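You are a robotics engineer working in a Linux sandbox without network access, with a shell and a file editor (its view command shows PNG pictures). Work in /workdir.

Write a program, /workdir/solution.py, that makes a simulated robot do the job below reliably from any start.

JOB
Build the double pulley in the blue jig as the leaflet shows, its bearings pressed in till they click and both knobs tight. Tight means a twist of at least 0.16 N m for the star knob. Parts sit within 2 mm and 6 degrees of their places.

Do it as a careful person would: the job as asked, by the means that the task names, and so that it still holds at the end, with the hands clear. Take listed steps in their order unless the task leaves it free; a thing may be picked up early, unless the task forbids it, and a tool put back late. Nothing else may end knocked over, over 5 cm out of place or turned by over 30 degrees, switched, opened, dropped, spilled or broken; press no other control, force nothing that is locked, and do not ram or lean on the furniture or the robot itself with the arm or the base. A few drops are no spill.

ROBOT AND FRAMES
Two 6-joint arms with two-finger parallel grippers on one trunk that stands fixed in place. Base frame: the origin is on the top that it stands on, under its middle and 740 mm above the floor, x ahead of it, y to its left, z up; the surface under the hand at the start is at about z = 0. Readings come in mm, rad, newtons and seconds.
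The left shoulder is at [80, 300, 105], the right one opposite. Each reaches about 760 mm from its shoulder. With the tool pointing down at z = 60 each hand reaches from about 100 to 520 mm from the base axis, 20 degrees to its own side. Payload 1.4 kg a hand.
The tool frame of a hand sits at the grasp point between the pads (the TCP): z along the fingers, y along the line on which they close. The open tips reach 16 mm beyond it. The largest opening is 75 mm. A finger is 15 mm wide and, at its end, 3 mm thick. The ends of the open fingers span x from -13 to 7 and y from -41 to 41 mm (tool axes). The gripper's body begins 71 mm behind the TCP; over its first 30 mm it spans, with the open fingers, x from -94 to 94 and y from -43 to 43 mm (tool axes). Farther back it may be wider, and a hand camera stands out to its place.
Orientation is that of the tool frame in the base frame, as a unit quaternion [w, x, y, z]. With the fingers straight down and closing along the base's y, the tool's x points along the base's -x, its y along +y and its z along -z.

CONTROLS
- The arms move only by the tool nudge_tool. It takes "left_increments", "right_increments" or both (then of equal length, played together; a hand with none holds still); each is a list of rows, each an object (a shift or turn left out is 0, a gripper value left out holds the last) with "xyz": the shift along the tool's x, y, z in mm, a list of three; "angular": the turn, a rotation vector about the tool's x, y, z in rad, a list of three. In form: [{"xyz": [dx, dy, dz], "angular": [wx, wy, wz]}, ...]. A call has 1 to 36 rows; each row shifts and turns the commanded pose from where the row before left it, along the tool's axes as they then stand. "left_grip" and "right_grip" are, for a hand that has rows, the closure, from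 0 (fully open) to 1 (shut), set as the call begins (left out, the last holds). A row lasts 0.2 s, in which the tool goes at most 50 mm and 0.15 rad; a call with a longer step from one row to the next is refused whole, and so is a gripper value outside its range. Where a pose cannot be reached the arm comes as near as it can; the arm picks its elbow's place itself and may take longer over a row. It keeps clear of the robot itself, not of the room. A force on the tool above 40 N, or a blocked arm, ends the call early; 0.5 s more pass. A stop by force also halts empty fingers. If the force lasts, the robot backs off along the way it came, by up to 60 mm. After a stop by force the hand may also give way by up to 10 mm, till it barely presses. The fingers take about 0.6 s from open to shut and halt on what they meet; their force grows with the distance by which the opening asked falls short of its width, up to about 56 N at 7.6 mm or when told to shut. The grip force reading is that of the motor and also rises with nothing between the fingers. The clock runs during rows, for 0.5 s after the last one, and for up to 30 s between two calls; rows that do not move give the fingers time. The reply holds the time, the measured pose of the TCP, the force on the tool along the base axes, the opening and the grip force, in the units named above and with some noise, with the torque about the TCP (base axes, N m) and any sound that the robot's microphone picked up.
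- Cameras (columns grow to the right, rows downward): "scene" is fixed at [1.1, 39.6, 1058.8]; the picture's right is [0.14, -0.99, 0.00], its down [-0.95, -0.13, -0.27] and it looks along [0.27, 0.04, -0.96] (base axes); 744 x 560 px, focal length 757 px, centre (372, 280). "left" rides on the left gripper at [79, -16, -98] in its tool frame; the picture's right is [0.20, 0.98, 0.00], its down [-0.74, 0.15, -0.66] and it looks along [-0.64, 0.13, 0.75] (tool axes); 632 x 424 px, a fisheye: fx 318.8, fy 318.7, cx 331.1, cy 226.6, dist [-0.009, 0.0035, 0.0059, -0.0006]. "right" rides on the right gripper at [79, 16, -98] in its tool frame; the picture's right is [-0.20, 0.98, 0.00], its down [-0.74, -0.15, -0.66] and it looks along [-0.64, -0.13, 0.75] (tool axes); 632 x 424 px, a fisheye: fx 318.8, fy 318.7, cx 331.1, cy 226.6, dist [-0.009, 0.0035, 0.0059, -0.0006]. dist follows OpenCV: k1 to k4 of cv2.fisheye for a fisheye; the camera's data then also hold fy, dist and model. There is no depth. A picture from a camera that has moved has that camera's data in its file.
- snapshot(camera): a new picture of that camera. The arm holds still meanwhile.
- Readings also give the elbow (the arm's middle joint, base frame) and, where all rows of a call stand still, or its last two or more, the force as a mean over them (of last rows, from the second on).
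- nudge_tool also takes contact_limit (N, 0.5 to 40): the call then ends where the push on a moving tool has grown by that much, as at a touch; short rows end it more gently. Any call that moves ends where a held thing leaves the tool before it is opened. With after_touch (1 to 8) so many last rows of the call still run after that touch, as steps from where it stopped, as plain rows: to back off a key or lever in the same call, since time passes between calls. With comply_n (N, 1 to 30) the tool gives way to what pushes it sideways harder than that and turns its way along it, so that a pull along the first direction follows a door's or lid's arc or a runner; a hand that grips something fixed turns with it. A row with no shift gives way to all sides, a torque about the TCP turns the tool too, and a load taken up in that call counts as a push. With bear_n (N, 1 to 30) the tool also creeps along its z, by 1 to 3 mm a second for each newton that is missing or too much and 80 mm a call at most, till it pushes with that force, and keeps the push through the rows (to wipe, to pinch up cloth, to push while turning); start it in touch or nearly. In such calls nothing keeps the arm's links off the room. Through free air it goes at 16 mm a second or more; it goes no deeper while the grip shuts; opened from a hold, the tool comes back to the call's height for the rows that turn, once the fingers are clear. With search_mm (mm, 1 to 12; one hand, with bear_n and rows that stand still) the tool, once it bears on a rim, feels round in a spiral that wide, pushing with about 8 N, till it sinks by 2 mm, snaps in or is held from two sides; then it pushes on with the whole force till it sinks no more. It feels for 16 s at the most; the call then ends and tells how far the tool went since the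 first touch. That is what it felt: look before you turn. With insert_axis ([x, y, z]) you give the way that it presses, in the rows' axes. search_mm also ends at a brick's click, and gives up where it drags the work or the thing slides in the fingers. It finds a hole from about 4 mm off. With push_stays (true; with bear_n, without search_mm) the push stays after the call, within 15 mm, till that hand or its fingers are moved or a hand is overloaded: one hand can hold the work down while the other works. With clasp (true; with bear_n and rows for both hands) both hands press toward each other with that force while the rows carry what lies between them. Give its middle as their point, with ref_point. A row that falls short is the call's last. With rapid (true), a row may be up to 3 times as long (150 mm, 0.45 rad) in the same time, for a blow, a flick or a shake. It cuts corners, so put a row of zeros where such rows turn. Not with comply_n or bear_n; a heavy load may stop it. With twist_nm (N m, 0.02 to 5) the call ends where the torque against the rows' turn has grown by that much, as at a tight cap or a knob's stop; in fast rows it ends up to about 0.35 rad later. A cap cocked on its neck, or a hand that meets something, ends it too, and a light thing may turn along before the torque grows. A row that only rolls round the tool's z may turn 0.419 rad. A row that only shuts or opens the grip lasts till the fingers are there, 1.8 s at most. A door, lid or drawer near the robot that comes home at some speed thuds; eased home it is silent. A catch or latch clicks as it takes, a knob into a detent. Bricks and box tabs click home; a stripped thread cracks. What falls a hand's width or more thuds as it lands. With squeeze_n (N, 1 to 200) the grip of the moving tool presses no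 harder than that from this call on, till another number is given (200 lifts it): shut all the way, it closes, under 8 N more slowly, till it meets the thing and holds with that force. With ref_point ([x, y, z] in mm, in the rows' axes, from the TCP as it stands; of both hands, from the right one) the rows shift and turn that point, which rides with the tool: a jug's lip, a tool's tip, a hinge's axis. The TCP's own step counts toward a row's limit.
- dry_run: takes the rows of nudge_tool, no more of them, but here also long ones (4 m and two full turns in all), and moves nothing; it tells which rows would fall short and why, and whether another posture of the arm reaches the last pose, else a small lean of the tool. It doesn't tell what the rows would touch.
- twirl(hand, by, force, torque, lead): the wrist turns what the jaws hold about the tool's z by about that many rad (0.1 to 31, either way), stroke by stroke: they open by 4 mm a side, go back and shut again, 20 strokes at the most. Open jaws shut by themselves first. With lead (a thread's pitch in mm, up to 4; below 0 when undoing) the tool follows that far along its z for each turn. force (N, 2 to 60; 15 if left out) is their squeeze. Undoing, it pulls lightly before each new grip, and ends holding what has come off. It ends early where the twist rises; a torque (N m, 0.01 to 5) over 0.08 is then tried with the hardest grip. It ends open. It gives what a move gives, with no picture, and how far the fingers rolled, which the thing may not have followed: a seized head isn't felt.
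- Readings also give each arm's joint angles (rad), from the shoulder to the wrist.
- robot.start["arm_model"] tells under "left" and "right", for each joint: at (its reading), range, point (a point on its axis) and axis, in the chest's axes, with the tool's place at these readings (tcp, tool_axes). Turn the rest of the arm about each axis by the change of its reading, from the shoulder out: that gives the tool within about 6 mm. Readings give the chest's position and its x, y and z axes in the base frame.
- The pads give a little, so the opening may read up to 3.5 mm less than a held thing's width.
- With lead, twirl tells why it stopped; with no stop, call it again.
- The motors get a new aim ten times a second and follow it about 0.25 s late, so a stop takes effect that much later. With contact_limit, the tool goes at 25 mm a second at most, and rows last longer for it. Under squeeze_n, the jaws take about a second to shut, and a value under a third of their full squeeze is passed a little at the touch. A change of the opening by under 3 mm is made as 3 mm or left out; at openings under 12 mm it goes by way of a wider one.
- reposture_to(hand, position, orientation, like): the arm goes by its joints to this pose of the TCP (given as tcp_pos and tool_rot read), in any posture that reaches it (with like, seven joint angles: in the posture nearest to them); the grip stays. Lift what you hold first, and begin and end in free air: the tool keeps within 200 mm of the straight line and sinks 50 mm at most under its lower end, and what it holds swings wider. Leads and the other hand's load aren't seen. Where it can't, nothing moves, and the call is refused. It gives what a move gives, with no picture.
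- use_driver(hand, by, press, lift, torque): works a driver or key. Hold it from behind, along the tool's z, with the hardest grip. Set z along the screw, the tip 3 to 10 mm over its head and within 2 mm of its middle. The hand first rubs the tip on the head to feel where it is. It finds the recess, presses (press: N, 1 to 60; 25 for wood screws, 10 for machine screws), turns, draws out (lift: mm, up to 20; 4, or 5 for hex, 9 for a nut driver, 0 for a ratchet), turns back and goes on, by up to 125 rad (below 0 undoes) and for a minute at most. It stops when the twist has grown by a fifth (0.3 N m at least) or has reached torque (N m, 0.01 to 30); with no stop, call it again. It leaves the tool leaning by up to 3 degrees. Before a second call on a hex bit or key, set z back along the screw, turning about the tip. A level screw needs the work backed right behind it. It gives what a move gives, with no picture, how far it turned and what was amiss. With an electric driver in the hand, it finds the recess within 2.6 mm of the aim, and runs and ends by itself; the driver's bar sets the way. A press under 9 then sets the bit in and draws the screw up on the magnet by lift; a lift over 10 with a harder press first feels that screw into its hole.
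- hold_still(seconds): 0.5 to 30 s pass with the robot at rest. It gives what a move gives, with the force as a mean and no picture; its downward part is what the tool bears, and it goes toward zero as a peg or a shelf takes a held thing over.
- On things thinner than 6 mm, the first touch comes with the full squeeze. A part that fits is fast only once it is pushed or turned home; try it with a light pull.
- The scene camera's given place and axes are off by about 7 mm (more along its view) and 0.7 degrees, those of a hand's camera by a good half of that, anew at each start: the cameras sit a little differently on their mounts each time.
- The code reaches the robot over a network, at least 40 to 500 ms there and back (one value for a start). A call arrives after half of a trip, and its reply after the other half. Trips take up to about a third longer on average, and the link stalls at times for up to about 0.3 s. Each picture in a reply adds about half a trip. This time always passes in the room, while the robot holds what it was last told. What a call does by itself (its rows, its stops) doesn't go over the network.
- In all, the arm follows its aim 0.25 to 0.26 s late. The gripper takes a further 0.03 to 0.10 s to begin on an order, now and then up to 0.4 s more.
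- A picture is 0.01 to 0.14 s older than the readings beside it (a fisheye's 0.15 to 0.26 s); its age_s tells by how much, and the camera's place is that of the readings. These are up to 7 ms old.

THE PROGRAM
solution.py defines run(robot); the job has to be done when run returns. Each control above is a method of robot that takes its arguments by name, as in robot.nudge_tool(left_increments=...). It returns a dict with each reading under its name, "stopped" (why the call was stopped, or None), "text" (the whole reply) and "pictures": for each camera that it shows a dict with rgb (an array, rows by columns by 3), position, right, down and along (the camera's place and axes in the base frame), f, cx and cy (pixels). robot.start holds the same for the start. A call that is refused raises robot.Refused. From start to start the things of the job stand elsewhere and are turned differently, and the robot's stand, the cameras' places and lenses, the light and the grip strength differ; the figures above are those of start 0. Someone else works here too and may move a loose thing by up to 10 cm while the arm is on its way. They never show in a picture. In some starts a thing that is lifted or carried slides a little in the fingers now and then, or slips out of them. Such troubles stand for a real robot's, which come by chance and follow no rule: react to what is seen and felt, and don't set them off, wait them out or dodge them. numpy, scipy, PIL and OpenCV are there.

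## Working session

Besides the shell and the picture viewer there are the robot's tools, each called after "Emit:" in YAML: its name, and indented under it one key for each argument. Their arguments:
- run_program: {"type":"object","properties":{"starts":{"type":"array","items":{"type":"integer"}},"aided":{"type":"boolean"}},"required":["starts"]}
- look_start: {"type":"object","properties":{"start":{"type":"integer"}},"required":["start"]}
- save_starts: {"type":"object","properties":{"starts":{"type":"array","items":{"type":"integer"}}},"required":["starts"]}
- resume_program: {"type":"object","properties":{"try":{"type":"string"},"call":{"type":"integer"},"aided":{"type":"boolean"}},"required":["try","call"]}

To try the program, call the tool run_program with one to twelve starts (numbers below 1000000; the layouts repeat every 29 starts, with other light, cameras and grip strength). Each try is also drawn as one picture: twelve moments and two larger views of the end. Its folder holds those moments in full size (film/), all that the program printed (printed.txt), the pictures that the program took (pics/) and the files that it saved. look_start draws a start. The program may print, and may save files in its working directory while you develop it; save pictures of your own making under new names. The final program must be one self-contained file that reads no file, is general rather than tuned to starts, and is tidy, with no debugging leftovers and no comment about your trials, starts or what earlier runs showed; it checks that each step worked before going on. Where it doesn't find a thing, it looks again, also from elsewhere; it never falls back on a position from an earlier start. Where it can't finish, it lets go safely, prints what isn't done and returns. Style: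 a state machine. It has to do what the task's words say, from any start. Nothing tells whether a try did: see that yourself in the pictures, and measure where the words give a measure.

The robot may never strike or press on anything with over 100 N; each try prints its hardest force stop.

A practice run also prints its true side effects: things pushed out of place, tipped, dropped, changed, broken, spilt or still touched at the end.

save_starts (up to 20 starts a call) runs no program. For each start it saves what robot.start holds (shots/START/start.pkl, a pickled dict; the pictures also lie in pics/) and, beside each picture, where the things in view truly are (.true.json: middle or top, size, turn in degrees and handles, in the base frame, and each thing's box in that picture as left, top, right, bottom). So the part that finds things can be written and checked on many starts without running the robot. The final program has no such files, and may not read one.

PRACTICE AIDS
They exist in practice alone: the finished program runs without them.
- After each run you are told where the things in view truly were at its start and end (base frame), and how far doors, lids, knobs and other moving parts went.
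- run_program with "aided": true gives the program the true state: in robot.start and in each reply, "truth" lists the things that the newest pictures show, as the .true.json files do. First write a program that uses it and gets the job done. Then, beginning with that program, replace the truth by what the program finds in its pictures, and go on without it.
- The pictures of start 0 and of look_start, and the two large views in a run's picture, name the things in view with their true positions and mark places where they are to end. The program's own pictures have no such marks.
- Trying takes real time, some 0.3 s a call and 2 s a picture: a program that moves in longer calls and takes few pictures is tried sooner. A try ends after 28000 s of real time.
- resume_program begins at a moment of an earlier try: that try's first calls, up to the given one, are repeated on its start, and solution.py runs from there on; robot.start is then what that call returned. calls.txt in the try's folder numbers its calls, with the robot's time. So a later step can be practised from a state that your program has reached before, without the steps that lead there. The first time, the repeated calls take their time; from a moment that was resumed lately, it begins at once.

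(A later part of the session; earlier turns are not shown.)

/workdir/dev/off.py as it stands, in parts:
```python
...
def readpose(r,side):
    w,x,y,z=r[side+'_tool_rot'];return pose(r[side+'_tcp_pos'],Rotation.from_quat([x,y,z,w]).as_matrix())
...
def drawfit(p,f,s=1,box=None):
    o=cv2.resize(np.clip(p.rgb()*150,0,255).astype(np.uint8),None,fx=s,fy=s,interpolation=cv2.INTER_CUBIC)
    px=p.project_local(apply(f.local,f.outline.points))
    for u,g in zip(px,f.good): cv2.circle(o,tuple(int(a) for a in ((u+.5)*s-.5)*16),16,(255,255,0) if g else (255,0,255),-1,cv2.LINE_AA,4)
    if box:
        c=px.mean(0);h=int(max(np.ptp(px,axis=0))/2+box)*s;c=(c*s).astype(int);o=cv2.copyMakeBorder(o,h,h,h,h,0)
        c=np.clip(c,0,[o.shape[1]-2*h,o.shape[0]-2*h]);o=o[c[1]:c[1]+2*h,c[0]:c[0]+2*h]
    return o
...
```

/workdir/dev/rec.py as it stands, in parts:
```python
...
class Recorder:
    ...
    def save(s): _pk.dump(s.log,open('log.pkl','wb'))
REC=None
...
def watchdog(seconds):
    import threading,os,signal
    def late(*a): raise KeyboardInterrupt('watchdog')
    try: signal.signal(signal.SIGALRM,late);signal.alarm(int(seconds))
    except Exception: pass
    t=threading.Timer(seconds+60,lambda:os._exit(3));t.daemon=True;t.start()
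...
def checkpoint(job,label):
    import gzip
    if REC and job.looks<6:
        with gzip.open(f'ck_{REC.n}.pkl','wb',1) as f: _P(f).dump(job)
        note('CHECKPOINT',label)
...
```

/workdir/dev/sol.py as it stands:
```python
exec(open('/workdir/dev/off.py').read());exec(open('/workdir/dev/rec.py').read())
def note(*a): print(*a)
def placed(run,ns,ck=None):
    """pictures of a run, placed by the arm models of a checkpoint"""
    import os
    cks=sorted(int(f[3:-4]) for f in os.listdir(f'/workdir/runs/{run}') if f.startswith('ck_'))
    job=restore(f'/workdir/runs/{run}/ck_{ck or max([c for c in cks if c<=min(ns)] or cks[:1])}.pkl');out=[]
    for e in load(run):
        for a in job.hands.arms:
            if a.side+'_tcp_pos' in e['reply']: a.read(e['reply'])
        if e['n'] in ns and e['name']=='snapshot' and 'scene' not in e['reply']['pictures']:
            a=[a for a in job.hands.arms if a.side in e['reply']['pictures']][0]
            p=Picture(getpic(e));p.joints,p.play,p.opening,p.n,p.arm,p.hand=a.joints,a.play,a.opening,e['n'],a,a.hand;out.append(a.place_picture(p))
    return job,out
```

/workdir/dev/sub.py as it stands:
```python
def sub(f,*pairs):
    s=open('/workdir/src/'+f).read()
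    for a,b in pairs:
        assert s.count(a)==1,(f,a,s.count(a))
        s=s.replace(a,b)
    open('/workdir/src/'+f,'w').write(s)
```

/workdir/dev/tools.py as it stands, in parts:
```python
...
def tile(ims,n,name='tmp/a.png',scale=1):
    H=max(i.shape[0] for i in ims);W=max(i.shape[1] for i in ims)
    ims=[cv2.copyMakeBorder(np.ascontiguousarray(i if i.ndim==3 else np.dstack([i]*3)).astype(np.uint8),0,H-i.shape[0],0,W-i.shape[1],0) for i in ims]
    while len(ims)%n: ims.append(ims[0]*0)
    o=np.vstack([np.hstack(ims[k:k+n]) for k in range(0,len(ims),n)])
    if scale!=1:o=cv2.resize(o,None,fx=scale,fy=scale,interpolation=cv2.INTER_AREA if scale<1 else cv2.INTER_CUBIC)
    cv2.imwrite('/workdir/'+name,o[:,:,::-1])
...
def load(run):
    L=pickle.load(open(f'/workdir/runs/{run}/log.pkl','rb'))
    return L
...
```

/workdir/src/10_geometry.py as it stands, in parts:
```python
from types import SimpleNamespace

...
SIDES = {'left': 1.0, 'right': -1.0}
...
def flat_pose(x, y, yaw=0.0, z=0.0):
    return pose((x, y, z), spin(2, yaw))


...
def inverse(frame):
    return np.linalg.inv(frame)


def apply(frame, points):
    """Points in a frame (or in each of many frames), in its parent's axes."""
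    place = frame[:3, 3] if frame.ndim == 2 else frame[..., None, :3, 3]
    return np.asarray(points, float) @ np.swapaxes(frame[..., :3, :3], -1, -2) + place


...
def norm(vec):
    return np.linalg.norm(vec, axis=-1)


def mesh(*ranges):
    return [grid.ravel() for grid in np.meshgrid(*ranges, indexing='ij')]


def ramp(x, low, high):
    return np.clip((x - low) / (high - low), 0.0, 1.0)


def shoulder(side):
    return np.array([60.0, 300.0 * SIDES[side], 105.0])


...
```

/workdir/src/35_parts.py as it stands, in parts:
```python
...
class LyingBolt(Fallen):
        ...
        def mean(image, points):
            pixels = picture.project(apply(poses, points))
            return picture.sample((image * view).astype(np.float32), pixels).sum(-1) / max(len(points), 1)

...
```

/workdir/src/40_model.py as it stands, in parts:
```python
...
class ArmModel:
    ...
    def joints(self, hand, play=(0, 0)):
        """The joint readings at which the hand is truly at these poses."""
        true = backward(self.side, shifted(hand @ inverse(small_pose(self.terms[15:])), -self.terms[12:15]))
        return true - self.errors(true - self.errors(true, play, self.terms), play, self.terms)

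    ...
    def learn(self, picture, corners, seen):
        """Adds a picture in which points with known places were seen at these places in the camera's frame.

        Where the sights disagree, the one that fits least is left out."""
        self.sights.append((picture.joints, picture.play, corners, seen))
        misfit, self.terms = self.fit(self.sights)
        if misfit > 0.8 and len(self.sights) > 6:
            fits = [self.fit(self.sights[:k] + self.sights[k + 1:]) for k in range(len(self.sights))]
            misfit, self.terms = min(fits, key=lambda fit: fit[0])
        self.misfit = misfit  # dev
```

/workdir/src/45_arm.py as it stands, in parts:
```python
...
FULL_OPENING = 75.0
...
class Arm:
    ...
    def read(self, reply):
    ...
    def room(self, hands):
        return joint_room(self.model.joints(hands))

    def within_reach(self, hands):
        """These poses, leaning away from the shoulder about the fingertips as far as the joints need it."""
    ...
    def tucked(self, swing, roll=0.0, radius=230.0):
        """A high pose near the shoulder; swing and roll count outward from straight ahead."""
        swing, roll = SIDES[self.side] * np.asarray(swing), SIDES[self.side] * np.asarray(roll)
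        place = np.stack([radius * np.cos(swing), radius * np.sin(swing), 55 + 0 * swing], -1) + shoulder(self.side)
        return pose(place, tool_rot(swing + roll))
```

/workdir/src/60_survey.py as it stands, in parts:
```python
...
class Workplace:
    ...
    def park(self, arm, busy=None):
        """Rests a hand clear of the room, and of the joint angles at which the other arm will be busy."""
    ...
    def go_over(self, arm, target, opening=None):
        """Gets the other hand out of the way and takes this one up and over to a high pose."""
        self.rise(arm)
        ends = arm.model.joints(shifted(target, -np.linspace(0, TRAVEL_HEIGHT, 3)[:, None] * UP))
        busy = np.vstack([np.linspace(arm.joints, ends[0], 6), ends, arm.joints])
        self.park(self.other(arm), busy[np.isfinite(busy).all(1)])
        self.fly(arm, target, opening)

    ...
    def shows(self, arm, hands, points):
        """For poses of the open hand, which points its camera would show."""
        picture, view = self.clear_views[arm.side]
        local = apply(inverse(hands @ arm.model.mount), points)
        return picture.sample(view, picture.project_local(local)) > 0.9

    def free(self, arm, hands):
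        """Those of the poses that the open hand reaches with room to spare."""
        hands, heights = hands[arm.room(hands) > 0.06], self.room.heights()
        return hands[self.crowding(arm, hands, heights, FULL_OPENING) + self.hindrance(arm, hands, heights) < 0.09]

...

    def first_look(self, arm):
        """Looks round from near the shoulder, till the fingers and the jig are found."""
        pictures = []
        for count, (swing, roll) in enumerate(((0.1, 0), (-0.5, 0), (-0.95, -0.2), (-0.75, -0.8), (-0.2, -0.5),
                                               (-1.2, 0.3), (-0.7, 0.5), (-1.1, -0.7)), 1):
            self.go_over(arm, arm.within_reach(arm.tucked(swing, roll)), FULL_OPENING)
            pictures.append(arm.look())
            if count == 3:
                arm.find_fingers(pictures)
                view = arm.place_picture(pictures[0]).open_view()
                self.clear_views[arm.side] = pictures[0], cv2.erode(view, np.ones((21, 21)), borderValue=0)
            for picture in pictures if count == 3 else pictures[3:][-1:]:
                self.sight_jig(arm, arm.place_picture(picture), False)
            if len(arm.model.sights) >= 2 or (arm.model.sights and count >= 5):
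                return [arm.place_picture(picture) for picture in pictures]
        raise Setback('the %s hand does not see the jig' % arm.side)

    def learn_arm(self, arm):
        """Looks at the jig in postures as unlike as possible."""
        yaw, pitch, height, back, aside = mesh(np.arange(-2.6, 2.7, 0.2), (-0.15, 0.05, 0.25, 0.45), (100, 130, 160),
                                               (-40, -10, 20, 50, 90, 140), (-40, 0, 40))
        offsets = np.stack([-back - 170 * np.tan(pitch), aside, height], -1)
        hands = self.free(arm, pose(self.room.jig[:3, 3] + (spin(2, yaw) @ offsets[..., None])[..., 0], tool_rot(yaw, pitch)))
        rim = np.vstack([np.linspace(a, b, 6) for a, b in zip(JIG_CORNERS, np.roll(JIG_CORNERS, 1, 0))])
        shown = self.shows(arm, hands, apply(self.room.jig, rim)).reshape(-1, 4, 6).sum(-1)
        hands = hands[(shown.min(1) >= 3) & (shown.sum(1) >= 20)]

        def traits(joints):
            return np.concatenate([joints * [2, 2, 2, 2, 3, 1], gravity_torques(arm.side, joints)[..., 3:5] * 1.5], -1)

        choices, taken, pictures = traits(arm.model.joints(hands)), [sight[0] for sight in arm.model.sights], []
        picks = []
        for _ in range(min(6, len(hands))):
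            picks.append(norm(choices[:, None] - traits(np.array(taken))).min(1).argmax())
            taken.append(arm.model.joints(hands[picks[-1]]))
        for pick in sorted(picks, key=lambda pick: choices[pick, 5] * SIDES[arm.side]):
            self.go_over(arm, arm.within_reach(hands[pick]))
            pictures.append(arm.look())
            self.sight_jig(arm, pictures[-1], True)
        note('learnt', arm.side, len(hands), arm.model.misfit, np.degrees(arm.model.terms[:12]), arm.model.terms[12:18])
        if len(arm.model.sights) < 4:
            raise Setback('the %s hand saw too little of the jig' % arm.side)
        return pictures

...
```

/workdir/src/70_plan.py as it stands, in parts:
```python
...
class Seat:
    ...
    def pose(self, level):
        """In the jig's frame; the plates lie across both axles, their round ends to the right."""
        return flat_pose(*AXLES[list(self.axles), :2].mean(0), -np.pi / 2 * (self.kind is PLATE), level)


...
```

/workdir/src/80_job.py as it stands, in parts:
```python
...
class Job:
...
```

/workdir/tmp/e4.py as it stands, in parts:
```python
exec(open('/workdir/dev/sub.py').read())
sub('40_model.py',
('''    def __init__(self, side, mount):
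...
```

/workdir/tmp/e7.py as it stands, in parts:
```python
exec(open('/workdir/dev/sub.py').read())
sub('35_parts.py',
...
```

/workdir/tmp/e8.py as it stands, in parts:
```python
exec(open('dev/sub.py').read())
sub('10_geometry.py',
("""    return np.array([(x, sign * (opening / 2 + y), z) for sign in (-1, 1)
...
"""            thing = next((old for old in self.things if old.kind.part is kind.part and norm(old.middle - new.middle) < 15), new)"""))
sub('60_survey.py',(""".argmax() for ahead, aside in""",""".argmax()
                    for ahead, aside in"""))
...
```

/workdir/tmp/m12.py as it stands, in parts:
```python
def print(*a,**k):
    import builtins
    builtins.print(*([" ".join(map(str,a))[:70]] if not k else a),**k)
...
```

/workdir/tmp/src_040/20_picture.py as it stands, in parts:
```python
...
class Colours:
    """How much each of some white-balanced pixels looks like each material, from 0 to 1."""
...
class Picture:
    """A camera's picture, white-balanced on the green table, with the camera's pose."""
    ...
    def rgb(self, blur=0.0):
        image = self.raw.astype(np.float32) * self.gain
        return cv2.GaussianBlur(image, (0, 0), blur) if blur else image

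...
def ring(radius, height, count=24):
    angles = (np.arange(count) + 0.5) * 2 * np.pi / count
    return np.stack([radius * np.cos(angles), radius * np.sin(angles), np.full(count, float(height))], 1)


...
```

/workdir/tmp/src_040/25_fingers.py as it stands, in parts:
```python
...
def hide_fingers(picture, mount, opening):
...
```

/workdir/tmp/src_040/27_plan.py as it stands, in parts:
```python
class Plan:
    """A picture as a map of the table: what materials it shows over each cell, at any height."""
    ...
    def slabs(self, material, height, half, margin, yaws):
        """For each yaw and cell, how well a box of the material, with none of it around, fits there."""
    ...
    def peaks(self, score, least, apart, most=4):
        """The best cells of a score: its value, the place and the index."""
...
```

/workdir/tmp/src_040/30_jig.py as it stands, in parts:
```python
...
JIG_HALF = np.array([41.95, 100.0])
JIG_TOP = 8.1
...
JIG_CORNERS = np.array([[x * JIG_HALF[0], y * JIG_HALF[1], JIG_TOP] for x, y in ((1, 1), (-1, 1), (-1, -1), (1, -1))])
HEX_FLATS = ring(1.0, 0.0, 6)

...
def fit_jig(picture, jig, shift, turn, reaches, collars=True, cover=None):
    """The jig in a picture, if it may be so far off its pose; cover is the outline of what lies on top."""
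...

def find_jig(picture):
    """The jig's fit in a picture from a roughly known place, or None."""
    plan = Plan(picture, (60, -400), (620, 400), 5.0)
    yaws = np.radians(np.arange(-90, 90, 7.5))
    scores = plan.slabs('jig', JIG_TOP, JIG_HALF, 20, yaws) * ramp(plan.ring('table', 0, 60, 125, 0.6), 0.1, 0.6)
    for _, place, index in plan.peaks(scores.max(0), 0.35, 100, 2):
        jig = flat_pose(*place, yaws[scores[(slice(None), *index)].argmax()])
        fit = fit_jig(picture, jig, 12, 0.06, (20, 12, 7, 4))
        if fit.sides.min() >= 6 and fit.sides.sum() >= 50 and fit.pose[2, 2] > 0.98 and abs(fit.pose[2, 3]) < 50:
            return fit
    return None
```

View /workdir/tmp/a.png

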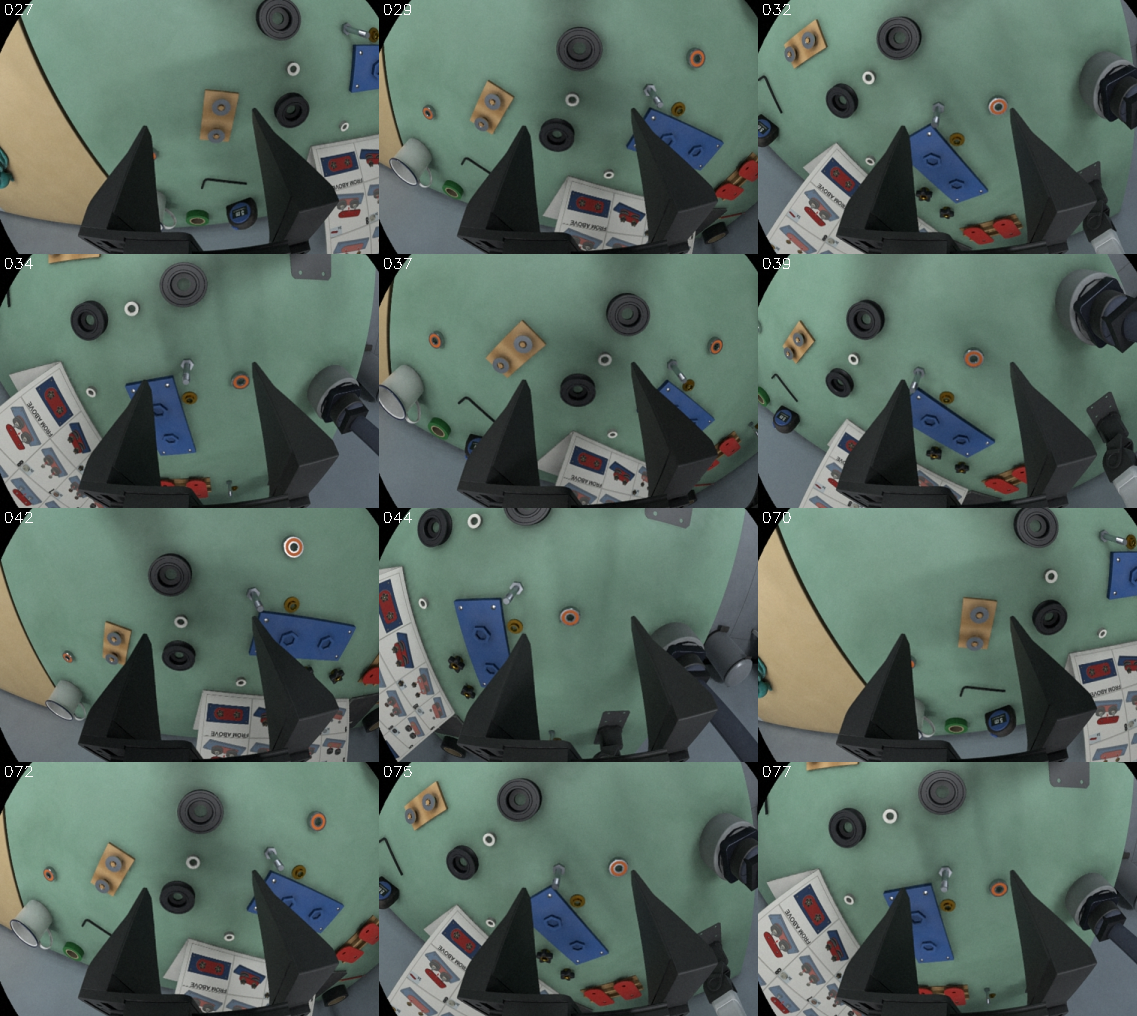

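```bash
cd /workdir; cat runs/040_start323/pics/032_right.json | head -c 700; echo; sed -n 1,172p src/20_picture.py; cat src/27_plan.py
```

```text
{"position": [146.3, -178.2, 258.0], "right": [-0.8119, 0.5838, -0.0011], "down": [0.4405, 0.6139, 0.6551], "along": [0.3831, 0.5314, -0.7555], "f": 318.8, "cx": 331.1, "cy": 226.6, "fy": 318.7, "dist": [-0.009, 0.0035, 0.0059, -0.0006], "model": "fisheye", "age_s": 0.214}
# ----------------------------------------------------------------------------
# Pictures: lens, colours, and fitting outlines to edges.
# ----------------------------------------------------------------------------

class Colours:
    """How much each of some white-balanced pixels looks like each material, from 0 to 1."""

    def __init__(self, rgb):
        lifted = rgb + 0.06
        self.value = rgb.mean(-1) / 0.89
        self.red = np.log(lifted[..., 0] / lifted[..., 1])
        self.blue = np.log(lifted[..., 2] / lifted[..., 1])

    def __getitem__(self, names):
        return np.max([getattr(self, 'is_' + name)() for name in names.split()], 0)

    def is_any(self):
        return np.ones_like(self.value)

    def is_table(self):
        green = -(self.red + self.blue) / 2
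        return (ramp(green, 0.07, 0.12) * ramp(-self.red, 0.02, 0.09) * ramp(-self.blue, -0.03, 0.03)
                * ramp(-green, -0.45, -0.35) * ramp(self.value, 0.25, 0.38))

    def is_jig(self):
        return ramp(self.blue, 0.12, 0.22) * ramp(self.blue - self.red, 0.3, 0.45)

    def is_paint(self):
        return ramp(self.red, 0.35, 0.55) * ramp(self.blue + 0.2 * self.red, -0.15, 0.0)

    def is_seal(self):
        return (ramp(self.red, 0.22, 0.4) * ramp(-self.blue - 0.25 * self.red, 0.0, 0.12)
                * ramp(self.blue + 1.3 * self.red, -0.1, 0.1))

    def is_brass(self):
        return ramp(-self.blue - 1.3 * np.maximum(self.red, 0.1), 0.12, 0.3) * ramp(self.red, -0.08, 0.04)

    def is_glare(self):
        return ramp(self.value, 1.45, 1.7) * ramp(self.red, -0.15, -0.08)

    def is_wood(self):
        return ramp(self.red, 0.06, 0.14) * ramp(-self.blue, 0.1, 0.2) * ramp(-self.red, -0.6, -0.5)

    def is_grey(self):
        green = -(self.red + self.blue) / 2
        return (ramp(-green, -0.11, -0.05) * ramp(-self.red, -0.2, -0.12) * ramp(self.blue, -0.2, -0.12)
                * ramp(self.red - self.blue, -0.42, -0.3))

    def is_black(self):
        return np.maximum(self.is_grey() * ramp(-self.value, -0.85, -0.65),
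                          ramp(-self.value, -0.3, -0.2) * ramp(self.blue, -0.4, -0.25) * ramp(-self.red, -0.4, -0.25))

    def is_white(self):
        return self.is_grey() * ramp(self.value, 0.75, 1.0)

    def is_steel(self):
        return self.is_grey() * ramp(self.value, 0.3, 0.42)


class Picture:
    """A camera's picture, white-balanced on the green table, with the camera's pose."""

    def __init__(self, data):
        self.focal = np.array([data['f'], data.get('fy', data['f'])])
        self.centre = np.array([data['cx'], data['cy']])
        self.dist = data.get('dist') if data.get('model') == 'fisheye' else None
        axes = np.array([data['right'], data['down'], data['along']], float).T
        self.pose = pose(data['position'], Rotation.from_matrix(axes).as_matrix())
        self.raw = np.asarray(data['rgb'], np.uint8)
        sparse = self.raw[::3, ::3].reshape(-1, 3).astype(np.float32)
        red, green, blue = sparse.T
        greenish = (green ** 2 > 1.185 * red * blue) & (green > 1.02 * red) & (green > 0.85 * blue) & (green > 45)
        table = np.median(sparse[greenish], 0) if greenish.sum() > 200 else np.array([96, 120, 103])
        self.gain = (np.array([0.8, 1.0, 0.86]) / table).astype(np.float32)
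        self.hidden = np.zeros(self.raw.shape[:2], np.uint8)
        self.joints = None

    def bend(self, angle):
        square = angle * angle
        k = self.dist
        return 1 + square * (k[0] + square * (k[1] + square * (k[2] + square * k[3])))

    def project(self, points, camera=None):
        """The pixels of points in the base frame."""
        camera = self.pose if camera is None else camera
        local = (np.asarray(points, float) - camera[:3, 3]) @ camera[:3, :3]
        return self.project_local(local)

    def project_local(self, local):
        if self.dist is None:
            return local[..., :2] / np.maximum(local[..., 2:], 1e-3) * self.focal + self.centre
        radius = norm(local[..., :2]) + 1e-9
        angle = np.arctan2(radius, local[..., 2])
        return local[..., :2] * (angle * self.bend(np.minimum(angle, 1.4)) / radius)[..., None] * self.focal + self.centre

    def rays(self, pixels):
        """The directions in which pixels look, in the camera's axes."""
        flat = (np.asarray(pixels, float) - self.centre) / self.focal
        radius = norm(flat) + 1e-9
        angle = np.arctan(radius)
        if self.dist is not None:
            for _ in range(5):
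                angle = radius / self.bend(angle)
        return np.concatenate([flat * (np.sin(angle) / radius)[..., None], np.cos(angle)[..., None]], -1)

    def on_level(self, pixels, height):
        """Where pixels' rays meet the level of this height."""
        rays = self.rays(pixels) @ self.pose[:3, :3].T
        return self.pose[:3, 3] + rays * (height - self.pose[2, 3]) / np.minimum(rays[..., 2:], -1e-3)

    def sample(self, image, pixels):
        grid = np.asarray(pixels, np.float32)
        count = grid[..., 0].size
        padded = np.zeros((-(-count // 512) * 512 + 512, 2), np.float32)
        padded[:count] = grid.reshape(-1, 2)
        values = cv2.remap(image, padded.reshape(-1, 512, 2), None, cv2.INTER_LINEAR, borderValue=0)
        return values.reshape((len(padded),) + image.shape[2:])[:count].reshape(grid.shape[:-1] + image.shape[2:])

    def rgb(self, blur=0.0):
        image = self.raw.astype(np.float32) * self.gain
        return cv2.GaussianBlur(image, (0, 0), blur) if blur else image

    def share(self, material, points):
        """How many of those points that are in view show a material, from 0 to 1."""
        pixels = self.project(points)
        shown = self.sample(self.open_view(), pixels)
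        return Colours(self.sample(self.rgb(0.8), pixels))[material] @ shown / max(shown.sum(), 0.4 * len(shown))

    def open_view(self):
        """1 where the picture shows the room, 0 at its border, the lens's rim and the fingers."""
        view = 1.0 - self.hidden.astype(np.float32)
        view[[0, 1, -2, -1]] = view[:, [0, 1, -2, -1]] = 0
        if self.dist is not None:
            rows, columns = np.indices(view.shape)
            view[np.hypot(columns - self.centre[0], rows - self.centre[1]) > 338] = 0
        return view


class Outline:
    """Points on a thing's edges, each with its outward direction and the materials at both sides."""

    def __init__(self):
        self.points, self.along, self.outward = np.zeros((3, 0, 3))
        self.sides = np.zeros(0, object)

    def add(self, points, along, outward, inside, outside, keep=slice(None)):
        points = np.asarray(points, float)
        self.points = np.vstack([self.points, points[keep]])
        self.along = np.vstack([self.along, np.broadcast_to(along, points.shape)[keep]])
        self.outward = np.vstack([self.outward, np.broadcast_to(outward, points.shape)[keep]])
        self.sides = np.concatenate([self.sides, [inside + '|' + outside] * len(points[keep])])
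        return self

    def circle(self, radius, height, material, beside, hole=False, keep=None, count=48, centre=(0, 0)):
        """The rim of a disc or of a hole; keep chooses among its outward directions."""
        out = ring(1.0, 0.0, count)
        chosen = slice(None) if keep is None else keep(out)
        return self.add(radius * out + [*centre, height], np.cross(UP, out), -out if hole else out,
                        material, beside, chosen)

    def line(self, start, end, outward, material, beside, count):
        along = np.subtract(end, start) / norm(np.subtract(end, start))
        return self.add(np.linspace(start, end, count), along, outward, material, beside)

    def include(self, other, frame):
        self.points = np.vstack([self.points, apply(frame, other.points)])
        self.along = np.vstack([self.along, other.along @ frame[:3, :3].T])
        self.outward = np.vstack([self.outward, other.outward @ frame[:3, :3].T])
        self.sides = np.concatenate([self.sides, other.sides])
        return self


class Plan:
    """A picture as a map of the table: what materials it shows over each cell, at any height."""

    def __init__(self, picture, low, high, cell):
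        self.picture, self.cell = picture, cell
        self.cells = self.grid(low, high, cell)
        self.colours, self.view = Colours(picture.rgb(0.8)), picture.open_view()
        self.materials, self.levels = {}, {}

    @staticmethod
    def grid(low, high, cell):
        return np.stack(np.meshgrid(*[np.arange(a, b, cell) for a, b in zip(low, high)], indexing='ij'), -1)

    def level(self, height):
        if height not in self.levels:
            points = np.dstack([self.cells, np.full(self.cells.shape[:2], height)])
            pixels = self.picture.project(points).astype(np.float32)
            self.levels[height] = pixels, cv2.remap(self.view, pixels, None, cv2.INTER_LINEAR)
        return self.levels[height]

    def layer(self, material, height, unseen):
        """How much each cell shows the material; cells out of view get the value unseen."""
        if material not in self.materials:
            self.materials[material] = self.colours[material].astype(np.float32)
        pixels, seen = self.level(height)
        return cv2.remap(self.materials[material], pixels, None, cv2.INTER_LINEAR) * seen + unseen * (1 - seen)

    def mean(self, layer, reach, shape):
        """For each cell, the layer's mean over the offsets (x, y) at which shape holds."""
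        steps = np.arange(-np.ceil(reach / self.cell), np.ceil(reach / self.cell) + 1) * self.cell
        kernel = shape(*np.meshgrid(steps, steps, indexing='ij')).astype(np.float32)
        return cv2.filter2D(layer, -1, kernel / kernel.sum(), borderType=cv2.BORDER_REPLICATE)

    def ring(self, material, height, inner, outer, unseen=0.3):
        return self.mean(self.layer(material, height, unseen), outer,
                         lambda x, y: (np.hypot(x, y) >= inner) & (np.hypot(x, y) <= outer))

    def slabs(self, material, height, half, margin, yaws):
        """For each yaw and cell, how well a box of the material, with none of it around, fits there."""
        layer, scores = self.layer(material, height, 0.35), []
        for yaw in yaws:
            def beyond(x, y):
                return np.maximum(np.abs(x * np.cos(yaw) + y * np.sin(yaw)) - half[0],
                                  np.abs(y * np.cos(yaw) - x * np.sin(yaw)) - half[1])
            reach = norm(half) + 1.5 * margin
            inside = self.mean(layer, reach, lambda x, y: beyond(x, y) < 0)
            around = self.mean(layer, reach, lambda x, y: (beyond(x, y) > 2) & (beyond(x, y) < margin))
            scores.append(inside * (1 - around))
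        return np.array(scores)

    def peaks(self, score, least, apart, most=4):
        """The best cells of a score: its value, the place and the index."""
        score, found = score.copy(), []
        while len(found) < most and score.max() > least:
            index = np.unravel_index(score.argmax(), score.shape)
            found.append((float(score[index]), self.cells[index], index))
            score[norm(self.cells - self.cells[index]) < apart] = 0
        return found
```

```bash
cd /workdir; sed -n 178,273p src/20_picture.py | grep -n "def find_edges" ; sed -n '/^def find_edges/,$p' src/20_picture.py; cat > tmp/t21.py <<'EOF'
exec(open('/workdir/dev/sol.py').read())
import json,glob
np.set_printoptions(precision=2,suppress=True,linewidth=200)
def filepic(f):
    d=json.load(open(f[:-4]+'.json'));d['rgb']=cv2.imread(f)[...,::-1];return Picture(d)
st=pickle.load(open('/workdir/shots/0/start.pkl','rb'));M={s:inverse(readpose(st,s))@Picture(st['pictures'][s]).pose for s in SIDES}
if __name__=='__main__':
  ims=[]
  for n in (29,32,34,39,42,44,72,75,77):
    p=filepic(f'/workdir/runs/040_start323/pics/{n:03d}_right.png');hide_fingers(p,M['right'],75)
    plan = Plan(p, (60, -400), (620, 400), 5.0);yaws = np.radians(np.arange(-90, 90, 7.5))
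    scores = plan.slabs('jig', JIG_TOP, JIG_HALF, 20, yaws) * ramp(plan.ring('table', 0, 60, 125, 0.6), 0.1, 0.6)
    for sc, place, index in plan.peaks(scores.max(0), 0.2, 100, 1):
        jig = flat_pose(*place, yaws[scores[(slice(None), *index)].argmax()])
        fit = fit_jig(p, jig, 12, 0.06, (20, 12, 7, 4));print(n,round(sc,2),place,fit.sides,fit.pose[2,2].round(3),fit.pose[:3,3]);ims.append(cv2.resize(drawfit(p,fit),None,fx=.6,fy=.6))
  tile(ims,3)
EOF
python3 tmp/t21.py
```

```text
29:def find_edges(picture, image, view, outline, local, reach, gap):
def find_edges(picture, image, view, outline, local, reach, gap):
    """For an outline at a pose in the camera's frame: the nearest fitting edges, their normals, and which were found."""
    pixels = picture.project_local(apply(local, outline.points))
    along = picture.project_local(apply(local, outline.points + 0.1 * outline.along)) - pixels
    outward = picture.project_local(apply(local, outline.points + 0.1 * outline.outward)) - pixels
    along /= norm(along)[:, None] + 1e-12
    normals = along[:, ::-1] * [1, -1]
    normals *= np.where((normals * outward).sum(1) < 0, -1, 1)[:, None]
    pad = int(2 * gap)
    steps = np.arange(-int(2 * reach) - pad - 1, int(2 * reach) + pad + 2) / 2
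    line = pixels[:, None] + normals[:, None] * steps[None, :, None]
    profile = np.mean([picture.sample(image, line + k * along[:, None]) for k in (-1.5, -0.5, 0.5, 1.5)], 0)
    shown = picture.sample(view, line) > 0.99
    colours = Colours(profile)
    contrast = np.zeros(profile.shape[:2])
    for sides in set(outline.sides):
        inside, outside = sides.split('|')
        rows = outline.sides == sides
        material, value = colours[inside][rows], colours.value[rows] + 0.05
        lighter = np.roll(value, -pad, 1) / np.roll(value, pad, 1)
        if outside == 'other':
            beside = 1 - 0.9 * np.roll(material, -pad, 1)
        elif outside in ('lighter', 'darker'):
            beside = ramp(lighter if outside == 'lighter' else 1 / lighter, 1.05, 1.3)
        else:
            beside = np.roll(colours[outside][rows], -pad, 1)
        contrast[rows] = np.roll(material, pad, 1) * beside
    contrast *= np.roll(shown, pad, 1) & np.roll(shown, -pad, 1)
    contrast[:, :pad + 1] = contrast[:, -pad - 1:] = 0
    step = np.roll(profile, -pad, 1) - np.roll(profile, pad, 1)
    slope = np.roll(profile, -1, 1) - np.roll(profile, 1, 1)
    strength = np.maximum((slope * step).sum(-1) / (norm(step) + 1e-6), 0)
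    score = contrast * strength * np.exp(-0.5 * (steps / (1.2 * reach)) ** 2)
    best = np.clip(score.argmax(1), 3, len(steps) - 4)
    rows = np.arange(len(best))
    found = (contrast[rows, best] > 0.2) & (strength[rows, best] > 0.012)
    near = strength[rows[:, None], best[:, None] + np.arange(-3, 4)] ** 3 + 1e-15
    offsets = steps[best] + 0.5 * (near @ np.arange(-3, 4)) / near.sum(1)
    return pixels + normals * offsets[:, None], normals, found, shown[:, len(steps) // 2]


class Fit:
    """An outline fitted to a picture. place(x) is its pose in the camera's frame; x stays near 0 by spread."""

    def __init__(self, picture, outline, place, spread, reaches, gap=2.0, guess=None):
        image, view = picture.rgb(), picture.open_view()
        spread = np.asarray(spread, float)
        self.x = np.zeros(len(spread)) if guess is None else guess
        for reach in reaches:
            edges, normals, found, shown = find_edges(picture, image, view, outline, place(self.x), reach, gap)
            noise = max(0.4, reach / 6)

            def residuals(x):
                pixels = picture.project_local(apply(place(x), outline.points[found]))
                misses = ((pixels - edges[found]) * normals[found]).sum(1)
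                return np.concatenate([misses / noise, 2 * x / spread])

            robust = np.concatenate([np.full(found.sum(), 1.2), np.full(len(spread), 6.0)])
            self.x = least_squares(residuals, self.x, 4, robust)
        self.local = place(self.x)
        self.pose = picture.pose @ self.local
        self.misses = ((picture.project_local(apply(self.local, outline.points)) - edges) * normals).sum(1)
        self.good = found & (np.abs(self.misses) < 1.0)
        self.share = self.good.sum() / max(shown.sum(), 0.5 * len(shown))
        self.merit = (found * np.exp(-(self.misses / 0.8) ** 2)).sum() / max(shown.sum(), 0.5 * len(shown))
        self.edges, self.outline = edges, outline


29 0.61 [350.  80.] [24 24  0  0] 0.997 [357.08  69.43   0.55]
32 0.64 [355. 110.] [24 24  0 10] 0.998 [338.68  66.03  18.01]
34 0.66 [345.  95.] [24 24  0  0] 0.999 [348.85  93.23  -4.06]
39 0.65 [350.  85.] [24 24  0 14] 0.997 [342.77  69.16  12.61]
42 0.69 [360.  75.] [24 24  0 11] 0.997 [347.68  45.19  22.24]
44 0.75 [340.  45.] [ 0 12 24 24] 0.996 [325.83  43.97  21.57]
72 0.6 [350.  80.] [23 24  0  0] 0.998 [357.14  68.65   1.25]
75 0.64 [355. 105.] [24 24  0 11] 0.998 [338.72  65.1   18.43]
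77 0.65 [345.  95.] [24 24  0  0] 0.999 [348.26  93.17  -4.3 ]
```

```bash
cd /workdir; cat > tmp/t22.py <<'EOF'
exec(open('/workdir/tmp/t21.py').read().replace("__name__=='__main__'","0"))
ims=[]
for n in (32,44):
    p=filepic(f'/workdir/runs/040_start323/pics/{n:03d}_right.png');hide_fingers(p,M['right'],75)
    plan = Plan(p, (60, -400), (620, 400), 5.0);yaws = np.radians(np.arange(-90, 90, 7.5))
    scores = plan.slabs('jig', JIG_TOP, JIG_HALF, 20, yaws) * ramp(plan.ring('table', 0, 60, 125, 0.6), 0.1, 0.6)
    sc, place, index=plan.peaks(scores.max(0), 0.2, 100, 1)[0]
    jig = flat_pose(*place, yaws[scores[(slice(None), *index)].argmax()])
    fit = fit_jig(p, jig, 12, 0.06, (20, 12, 7, 4));c=Colours(p.rgb(.8))
    ims+=[drawfit(p,fit),(np.dstack([p.hidden*.5,c['table'],c['jig']])*255).astype(np.uint8)];print(1/p.gain*[.8,1,.86])
tile(ims,2)
EOF
python3 tmp/t22.py
```

```text
[ 99. 127. 111.]
[100. 127. 112.]
```

View /workdir/tmp/a.png

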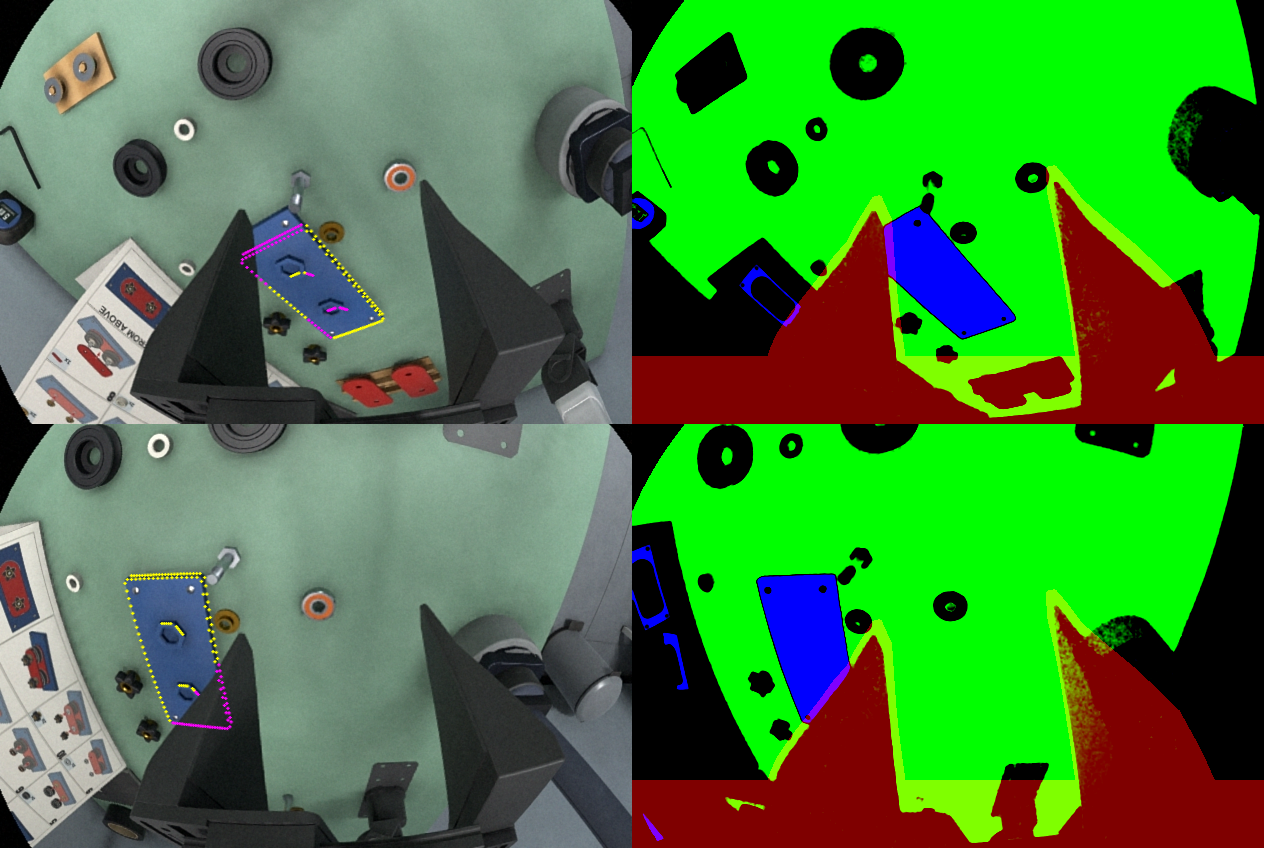

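```bash
cd /workdir; cat > tmp/t22.py <<'EOF'
exec(open('/workdir/tmp/t21.py').read().replace("__name__=='__main__'","0"))
def fj(picture,tries):
    plan = Plan(picture, (60, -400), (620, 400), 5.0)
    yaws = np.radians(np.arange(-90, 90, 7.5))
    scores = plan.slabs('jig', JIG_TOP, JIG_HALF, 20, yaws) * ramp(plan.ring('table', 0, 60, 125, 0.6), 0.1, 0.6);out=[]
    for _, place, index in plan.peaks(scores.max(0), 0.35, 100, 1):
        jig = flat_pose(*place, yaws[scores[(slice(None), *index)].argmax()])
        for t in tries:
            fit = fit_jig(picture, jig, *t)
            out.append(fit if fit.sides.min() >= 6 and fit.sides.sum() >= 50 and fit.pose[2, 2] > 0.98 and abs(fit.pose[2, 3]) < 50 else None)
    return out or [None]*len(tries)
T=[(12,.06,(20,12,7,4)),(25,.08,(40,30,20,12,7,4)),(30,.1,(50,50,30,16,8,4))];tot=np.zeros(3,int)
for s in range(315,325):
  for side in SIDES:
    fs=sorted(glob.glob(f'/workdir/runs/040_start{s}/pics/*_{side}.png'))[1:9];o=[]
    for f in fs:
        p=filepic(f);hide_fingers(p,M[side],75);r=fj(p,T);tot+=[x is not None for x in r];g=[x.pose[:3,3] for x in r if x is not None]
        o.append(''.join('.x'[x is not None] for x in r)+('!%d'%np.ptp(g,axis=0).max() if g and np.ptp(g,axis=0).max()>4 else ''))
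    print(s,side,*o)
print(tot)
EOF
python3 tmp/t22.py
```

```text
315 left ... xxx xxx xxx xxx xxx xxx xxx
315 right ... xxx xxx xxx xxx xxx xxx xxx
316 left xxx xxx xxx xxx xxx xxx xxx xxx
316 right ... xxx xxx xxx xxx xxx xxx xxx
317 left ... xxx xxx xxx xxx xxx xxx xxx
317 right xxx ... xxx xxx xxx xxx xxx xxx
318 left ... xxx xxx xxx xxx xxx xxx xxx
318 right ... ... xxx xxx xxx xxx xxx xxx
319 left ... xxx xxx xxx xxx xxx xxx xxx
319 right ... ... xxx xxx xxx xxx xxx xxx
320 left ... xxx xxx xxx xxx xxx xxx xxx
320 right ... ... xxx xxx xxx xxx xxx xxx
321 left ... ... xxx xxx xxx xxx xxx xxx
321 right ... ... ... ... ... ... xxx xxx
322 left ... xxx xxx xxx xxx xxx xxx xxx
322 right ... xxx xxx xxx xxx xxx xxx xxx
323 left ... xxx xxx xxx xxx xxx xxx xxx
323 right ... ... .xx ... ... ... .xx ...
324 left xxx xxx xxx xxx xxx xxx .xx xxx
324 right ... xxx xxx xxx xxx xxx xxx xxx
[125 128 128]
```

```bash
cd /workdir; cat > tmp/e9.py <<'EOF'
exec(open('/workdir/dev/sub.py').read())
s=open('/workdir/src/30_jig.py').read()
sub('30_jig.py',(s[s.index('def find_jig'):],'''def guess_jig(picture):
    """Scores and poses of what looks like the jig in a picture from a roughly known place."""
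    plan = Plan(picture, (60, -400), (620, 400), 5.0)
    yaws = np.radians(np.arange(-90, 90, 7.5))
    scores = plan.slabs('jig', JIG_TOP, JIG_HALF, 20, yaws) * ramp(plan.ring('table', 0, 60, 125, 0.6), 0.1, 0.6)
    return [(score, flat_pose(*place, yaws[scores[(slice(None), *index)].argmax()]))
            for score, place, index in plan.peaks(scores.max(0), 0.35, 100, 2)]


def find_jig(picture):
    """The jig's fit in a picture that shows all its sides, or None."""
    for _, jig in guess_jig(picture):
        for scope in ((12, 0.06, (20, 12, 7, 4)), (25, 0.08, (40, 30, 20, 12, 7, 4))):
            fit = fit_jig(picture, jig, *scope)
            if fit.sides.min() >= 6 and fit.sides.sum() >= 50 and fit.pose[2, 2] > 0.98 and abs(fit.pose[2, 3]) < 50:
                return fit
    return None


'''),("HEX_FLATS = ","JIG_RIM = np.vstack([np.linspace(a, b, 6) for a, b in zip(JIG_CORNERS, np.roll(JIG_CORNERS, 1, 0))])\nHEX_FLATS = "))
sub('60_survey.py',
("""        rim = np.vstack([np.linspace(a, b, 6) for a, b in zip(JIG_CORNERS, np.roll(JIG_CORNERS, 1, 0))])
        shown = self.shows(arm, hands, apply(self.room.jig, rim))""","""        shown = self.shows(arm, hands, apply(self.room.jig, JIG_RIM))"""),
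("""    def first_look(self, arm):
        \"\"\"Looks round from near the shoulder, till the fingers and the jig are found.\"\"\"
        pictures = []
""","""    def toward_jig(self, arm, pictures):
        \"\"\"A new high pose that will show all of what seems to be the jig in these pictures, or None.\"\"\"
        _, jig = max((guess for picture in pictures for guess in guess_jig(picture)), key=itemgetter(0), default=(0, None))
        if jig is None:
            return None
        ahead, aside = jig[:2, 3] - shoulder(arm.side)[:2]
        swings = SIDES[arm.side] * np.arctan2(aside, ahead) + np.arange(-0.4, 0.41, 0.1)
        hands = self.free(arm, arm.within_reach(arm.tucked(*mesh(swings, np.arange(-1.6, 1.7, 0.2), (230, 290, 340)))))
        shown = self.shows(arm, hands, apply(jig, np.vstack([JIG_RIM + shift for shift in ring(40, 0.0, 6)]))).mean(-1)
        unlike = norm(arm.model.joints(hands)[:, None] - [picture.joints for picture in pictures]).min(-1)
        return hands[(shown + 0.5 * np.minimum(unlike, 0.6)).argmax()] if len(hands) else None

    def first_look(self, arm):
        \"\"\"Looks round from near the shoulder, till the fingers and the jig are found.\"\"\"
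        pictures = []
"""),
("""            self.go_over(arm, arm.within_reach(arm.tucked(swing, roll)), FULL_OPENING)
""","""            view = self.toward_jig(arm, pictures) if count in (4, 5, 7) else None
            self.go_over(arm, arm.within_reach(arm.tucked(swing, roll)) if view is None else view, FULL_OPENING)
"""))
sub('10_geometry.py',("from types import","from operator import itemgetter\nfrom types import"))
sub('40_model.py',("key=lambda fit: fit[0]","key=itemgetter(0)"))
EOF
python3 tmp/e9.py; cat tmp/m5.py | head -20; cat > tmp/m14.py <<'EOF'
def run(robot):
    global REC
    watchdog(1200);robot=REC=Recorder(robot,0)
    try:
        job=Job(robot);job.MOST_SETBACKS=1
        def stop(): checkpoint(job,'x');job.hands.park(job.hands.arms[0]);job.hands.park(job.hands.arms[1])
        Job.choose=lambda self:stop()
        job.run()
    except BaseException: print(_tb.format_exc()[-600:],flush=True)
    robot.save()
EOF
python3 - <<'EOF'
import json,glob
for s in range(29):
    for f in glob.glob(f'/workdir/shots/{s}/pics/*scene*.true.json'):
        T=json.load(open(f));T=T if isinstance(T,list) else T.get('things',T)
        print(s,[(t['name'][:6],[round(x) for x in t['centre'][:2]],t['yaw']) for t in T if 'jig' in t['name'] or 'leaflet' in t['name']],end='; ')
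EOF
```

```text
def run(robot):
    global REC
    watchdog(400);robot=REC=Recorder(robot,0)
    try:
        w=Hands(robot)
        for arm in w.arms:
            w.park(arm)
        for arm,swings in zip(w.arms,((0.55,0.0,-0.6),(-0.5,0.6))):
            for sw in swings:
                s=SIDES[arm.side]*sw
                arm.glide([[s,-0.75,0.35,-0.65,0,0]])
                arm.look()
            arm.glide([arm.model.joints(arm.tucked(.3))])
    except BaseException: print(_tb.format_exc()[-300:])
    robot.save()
0 []; 1 []; 2 []; 3 []; 4 []; 5 []; 6 []; 7 []; 8 []; 9 []; 10 []; 11 []; 12 []; 13 []; 14 []; 15 []; 16 []; 17 []; 18 []; 19 []; 20 []; 21 []; 22 []; 23 []; 24 []; 25 []; 26 []; 27 []; 28 []; 
```

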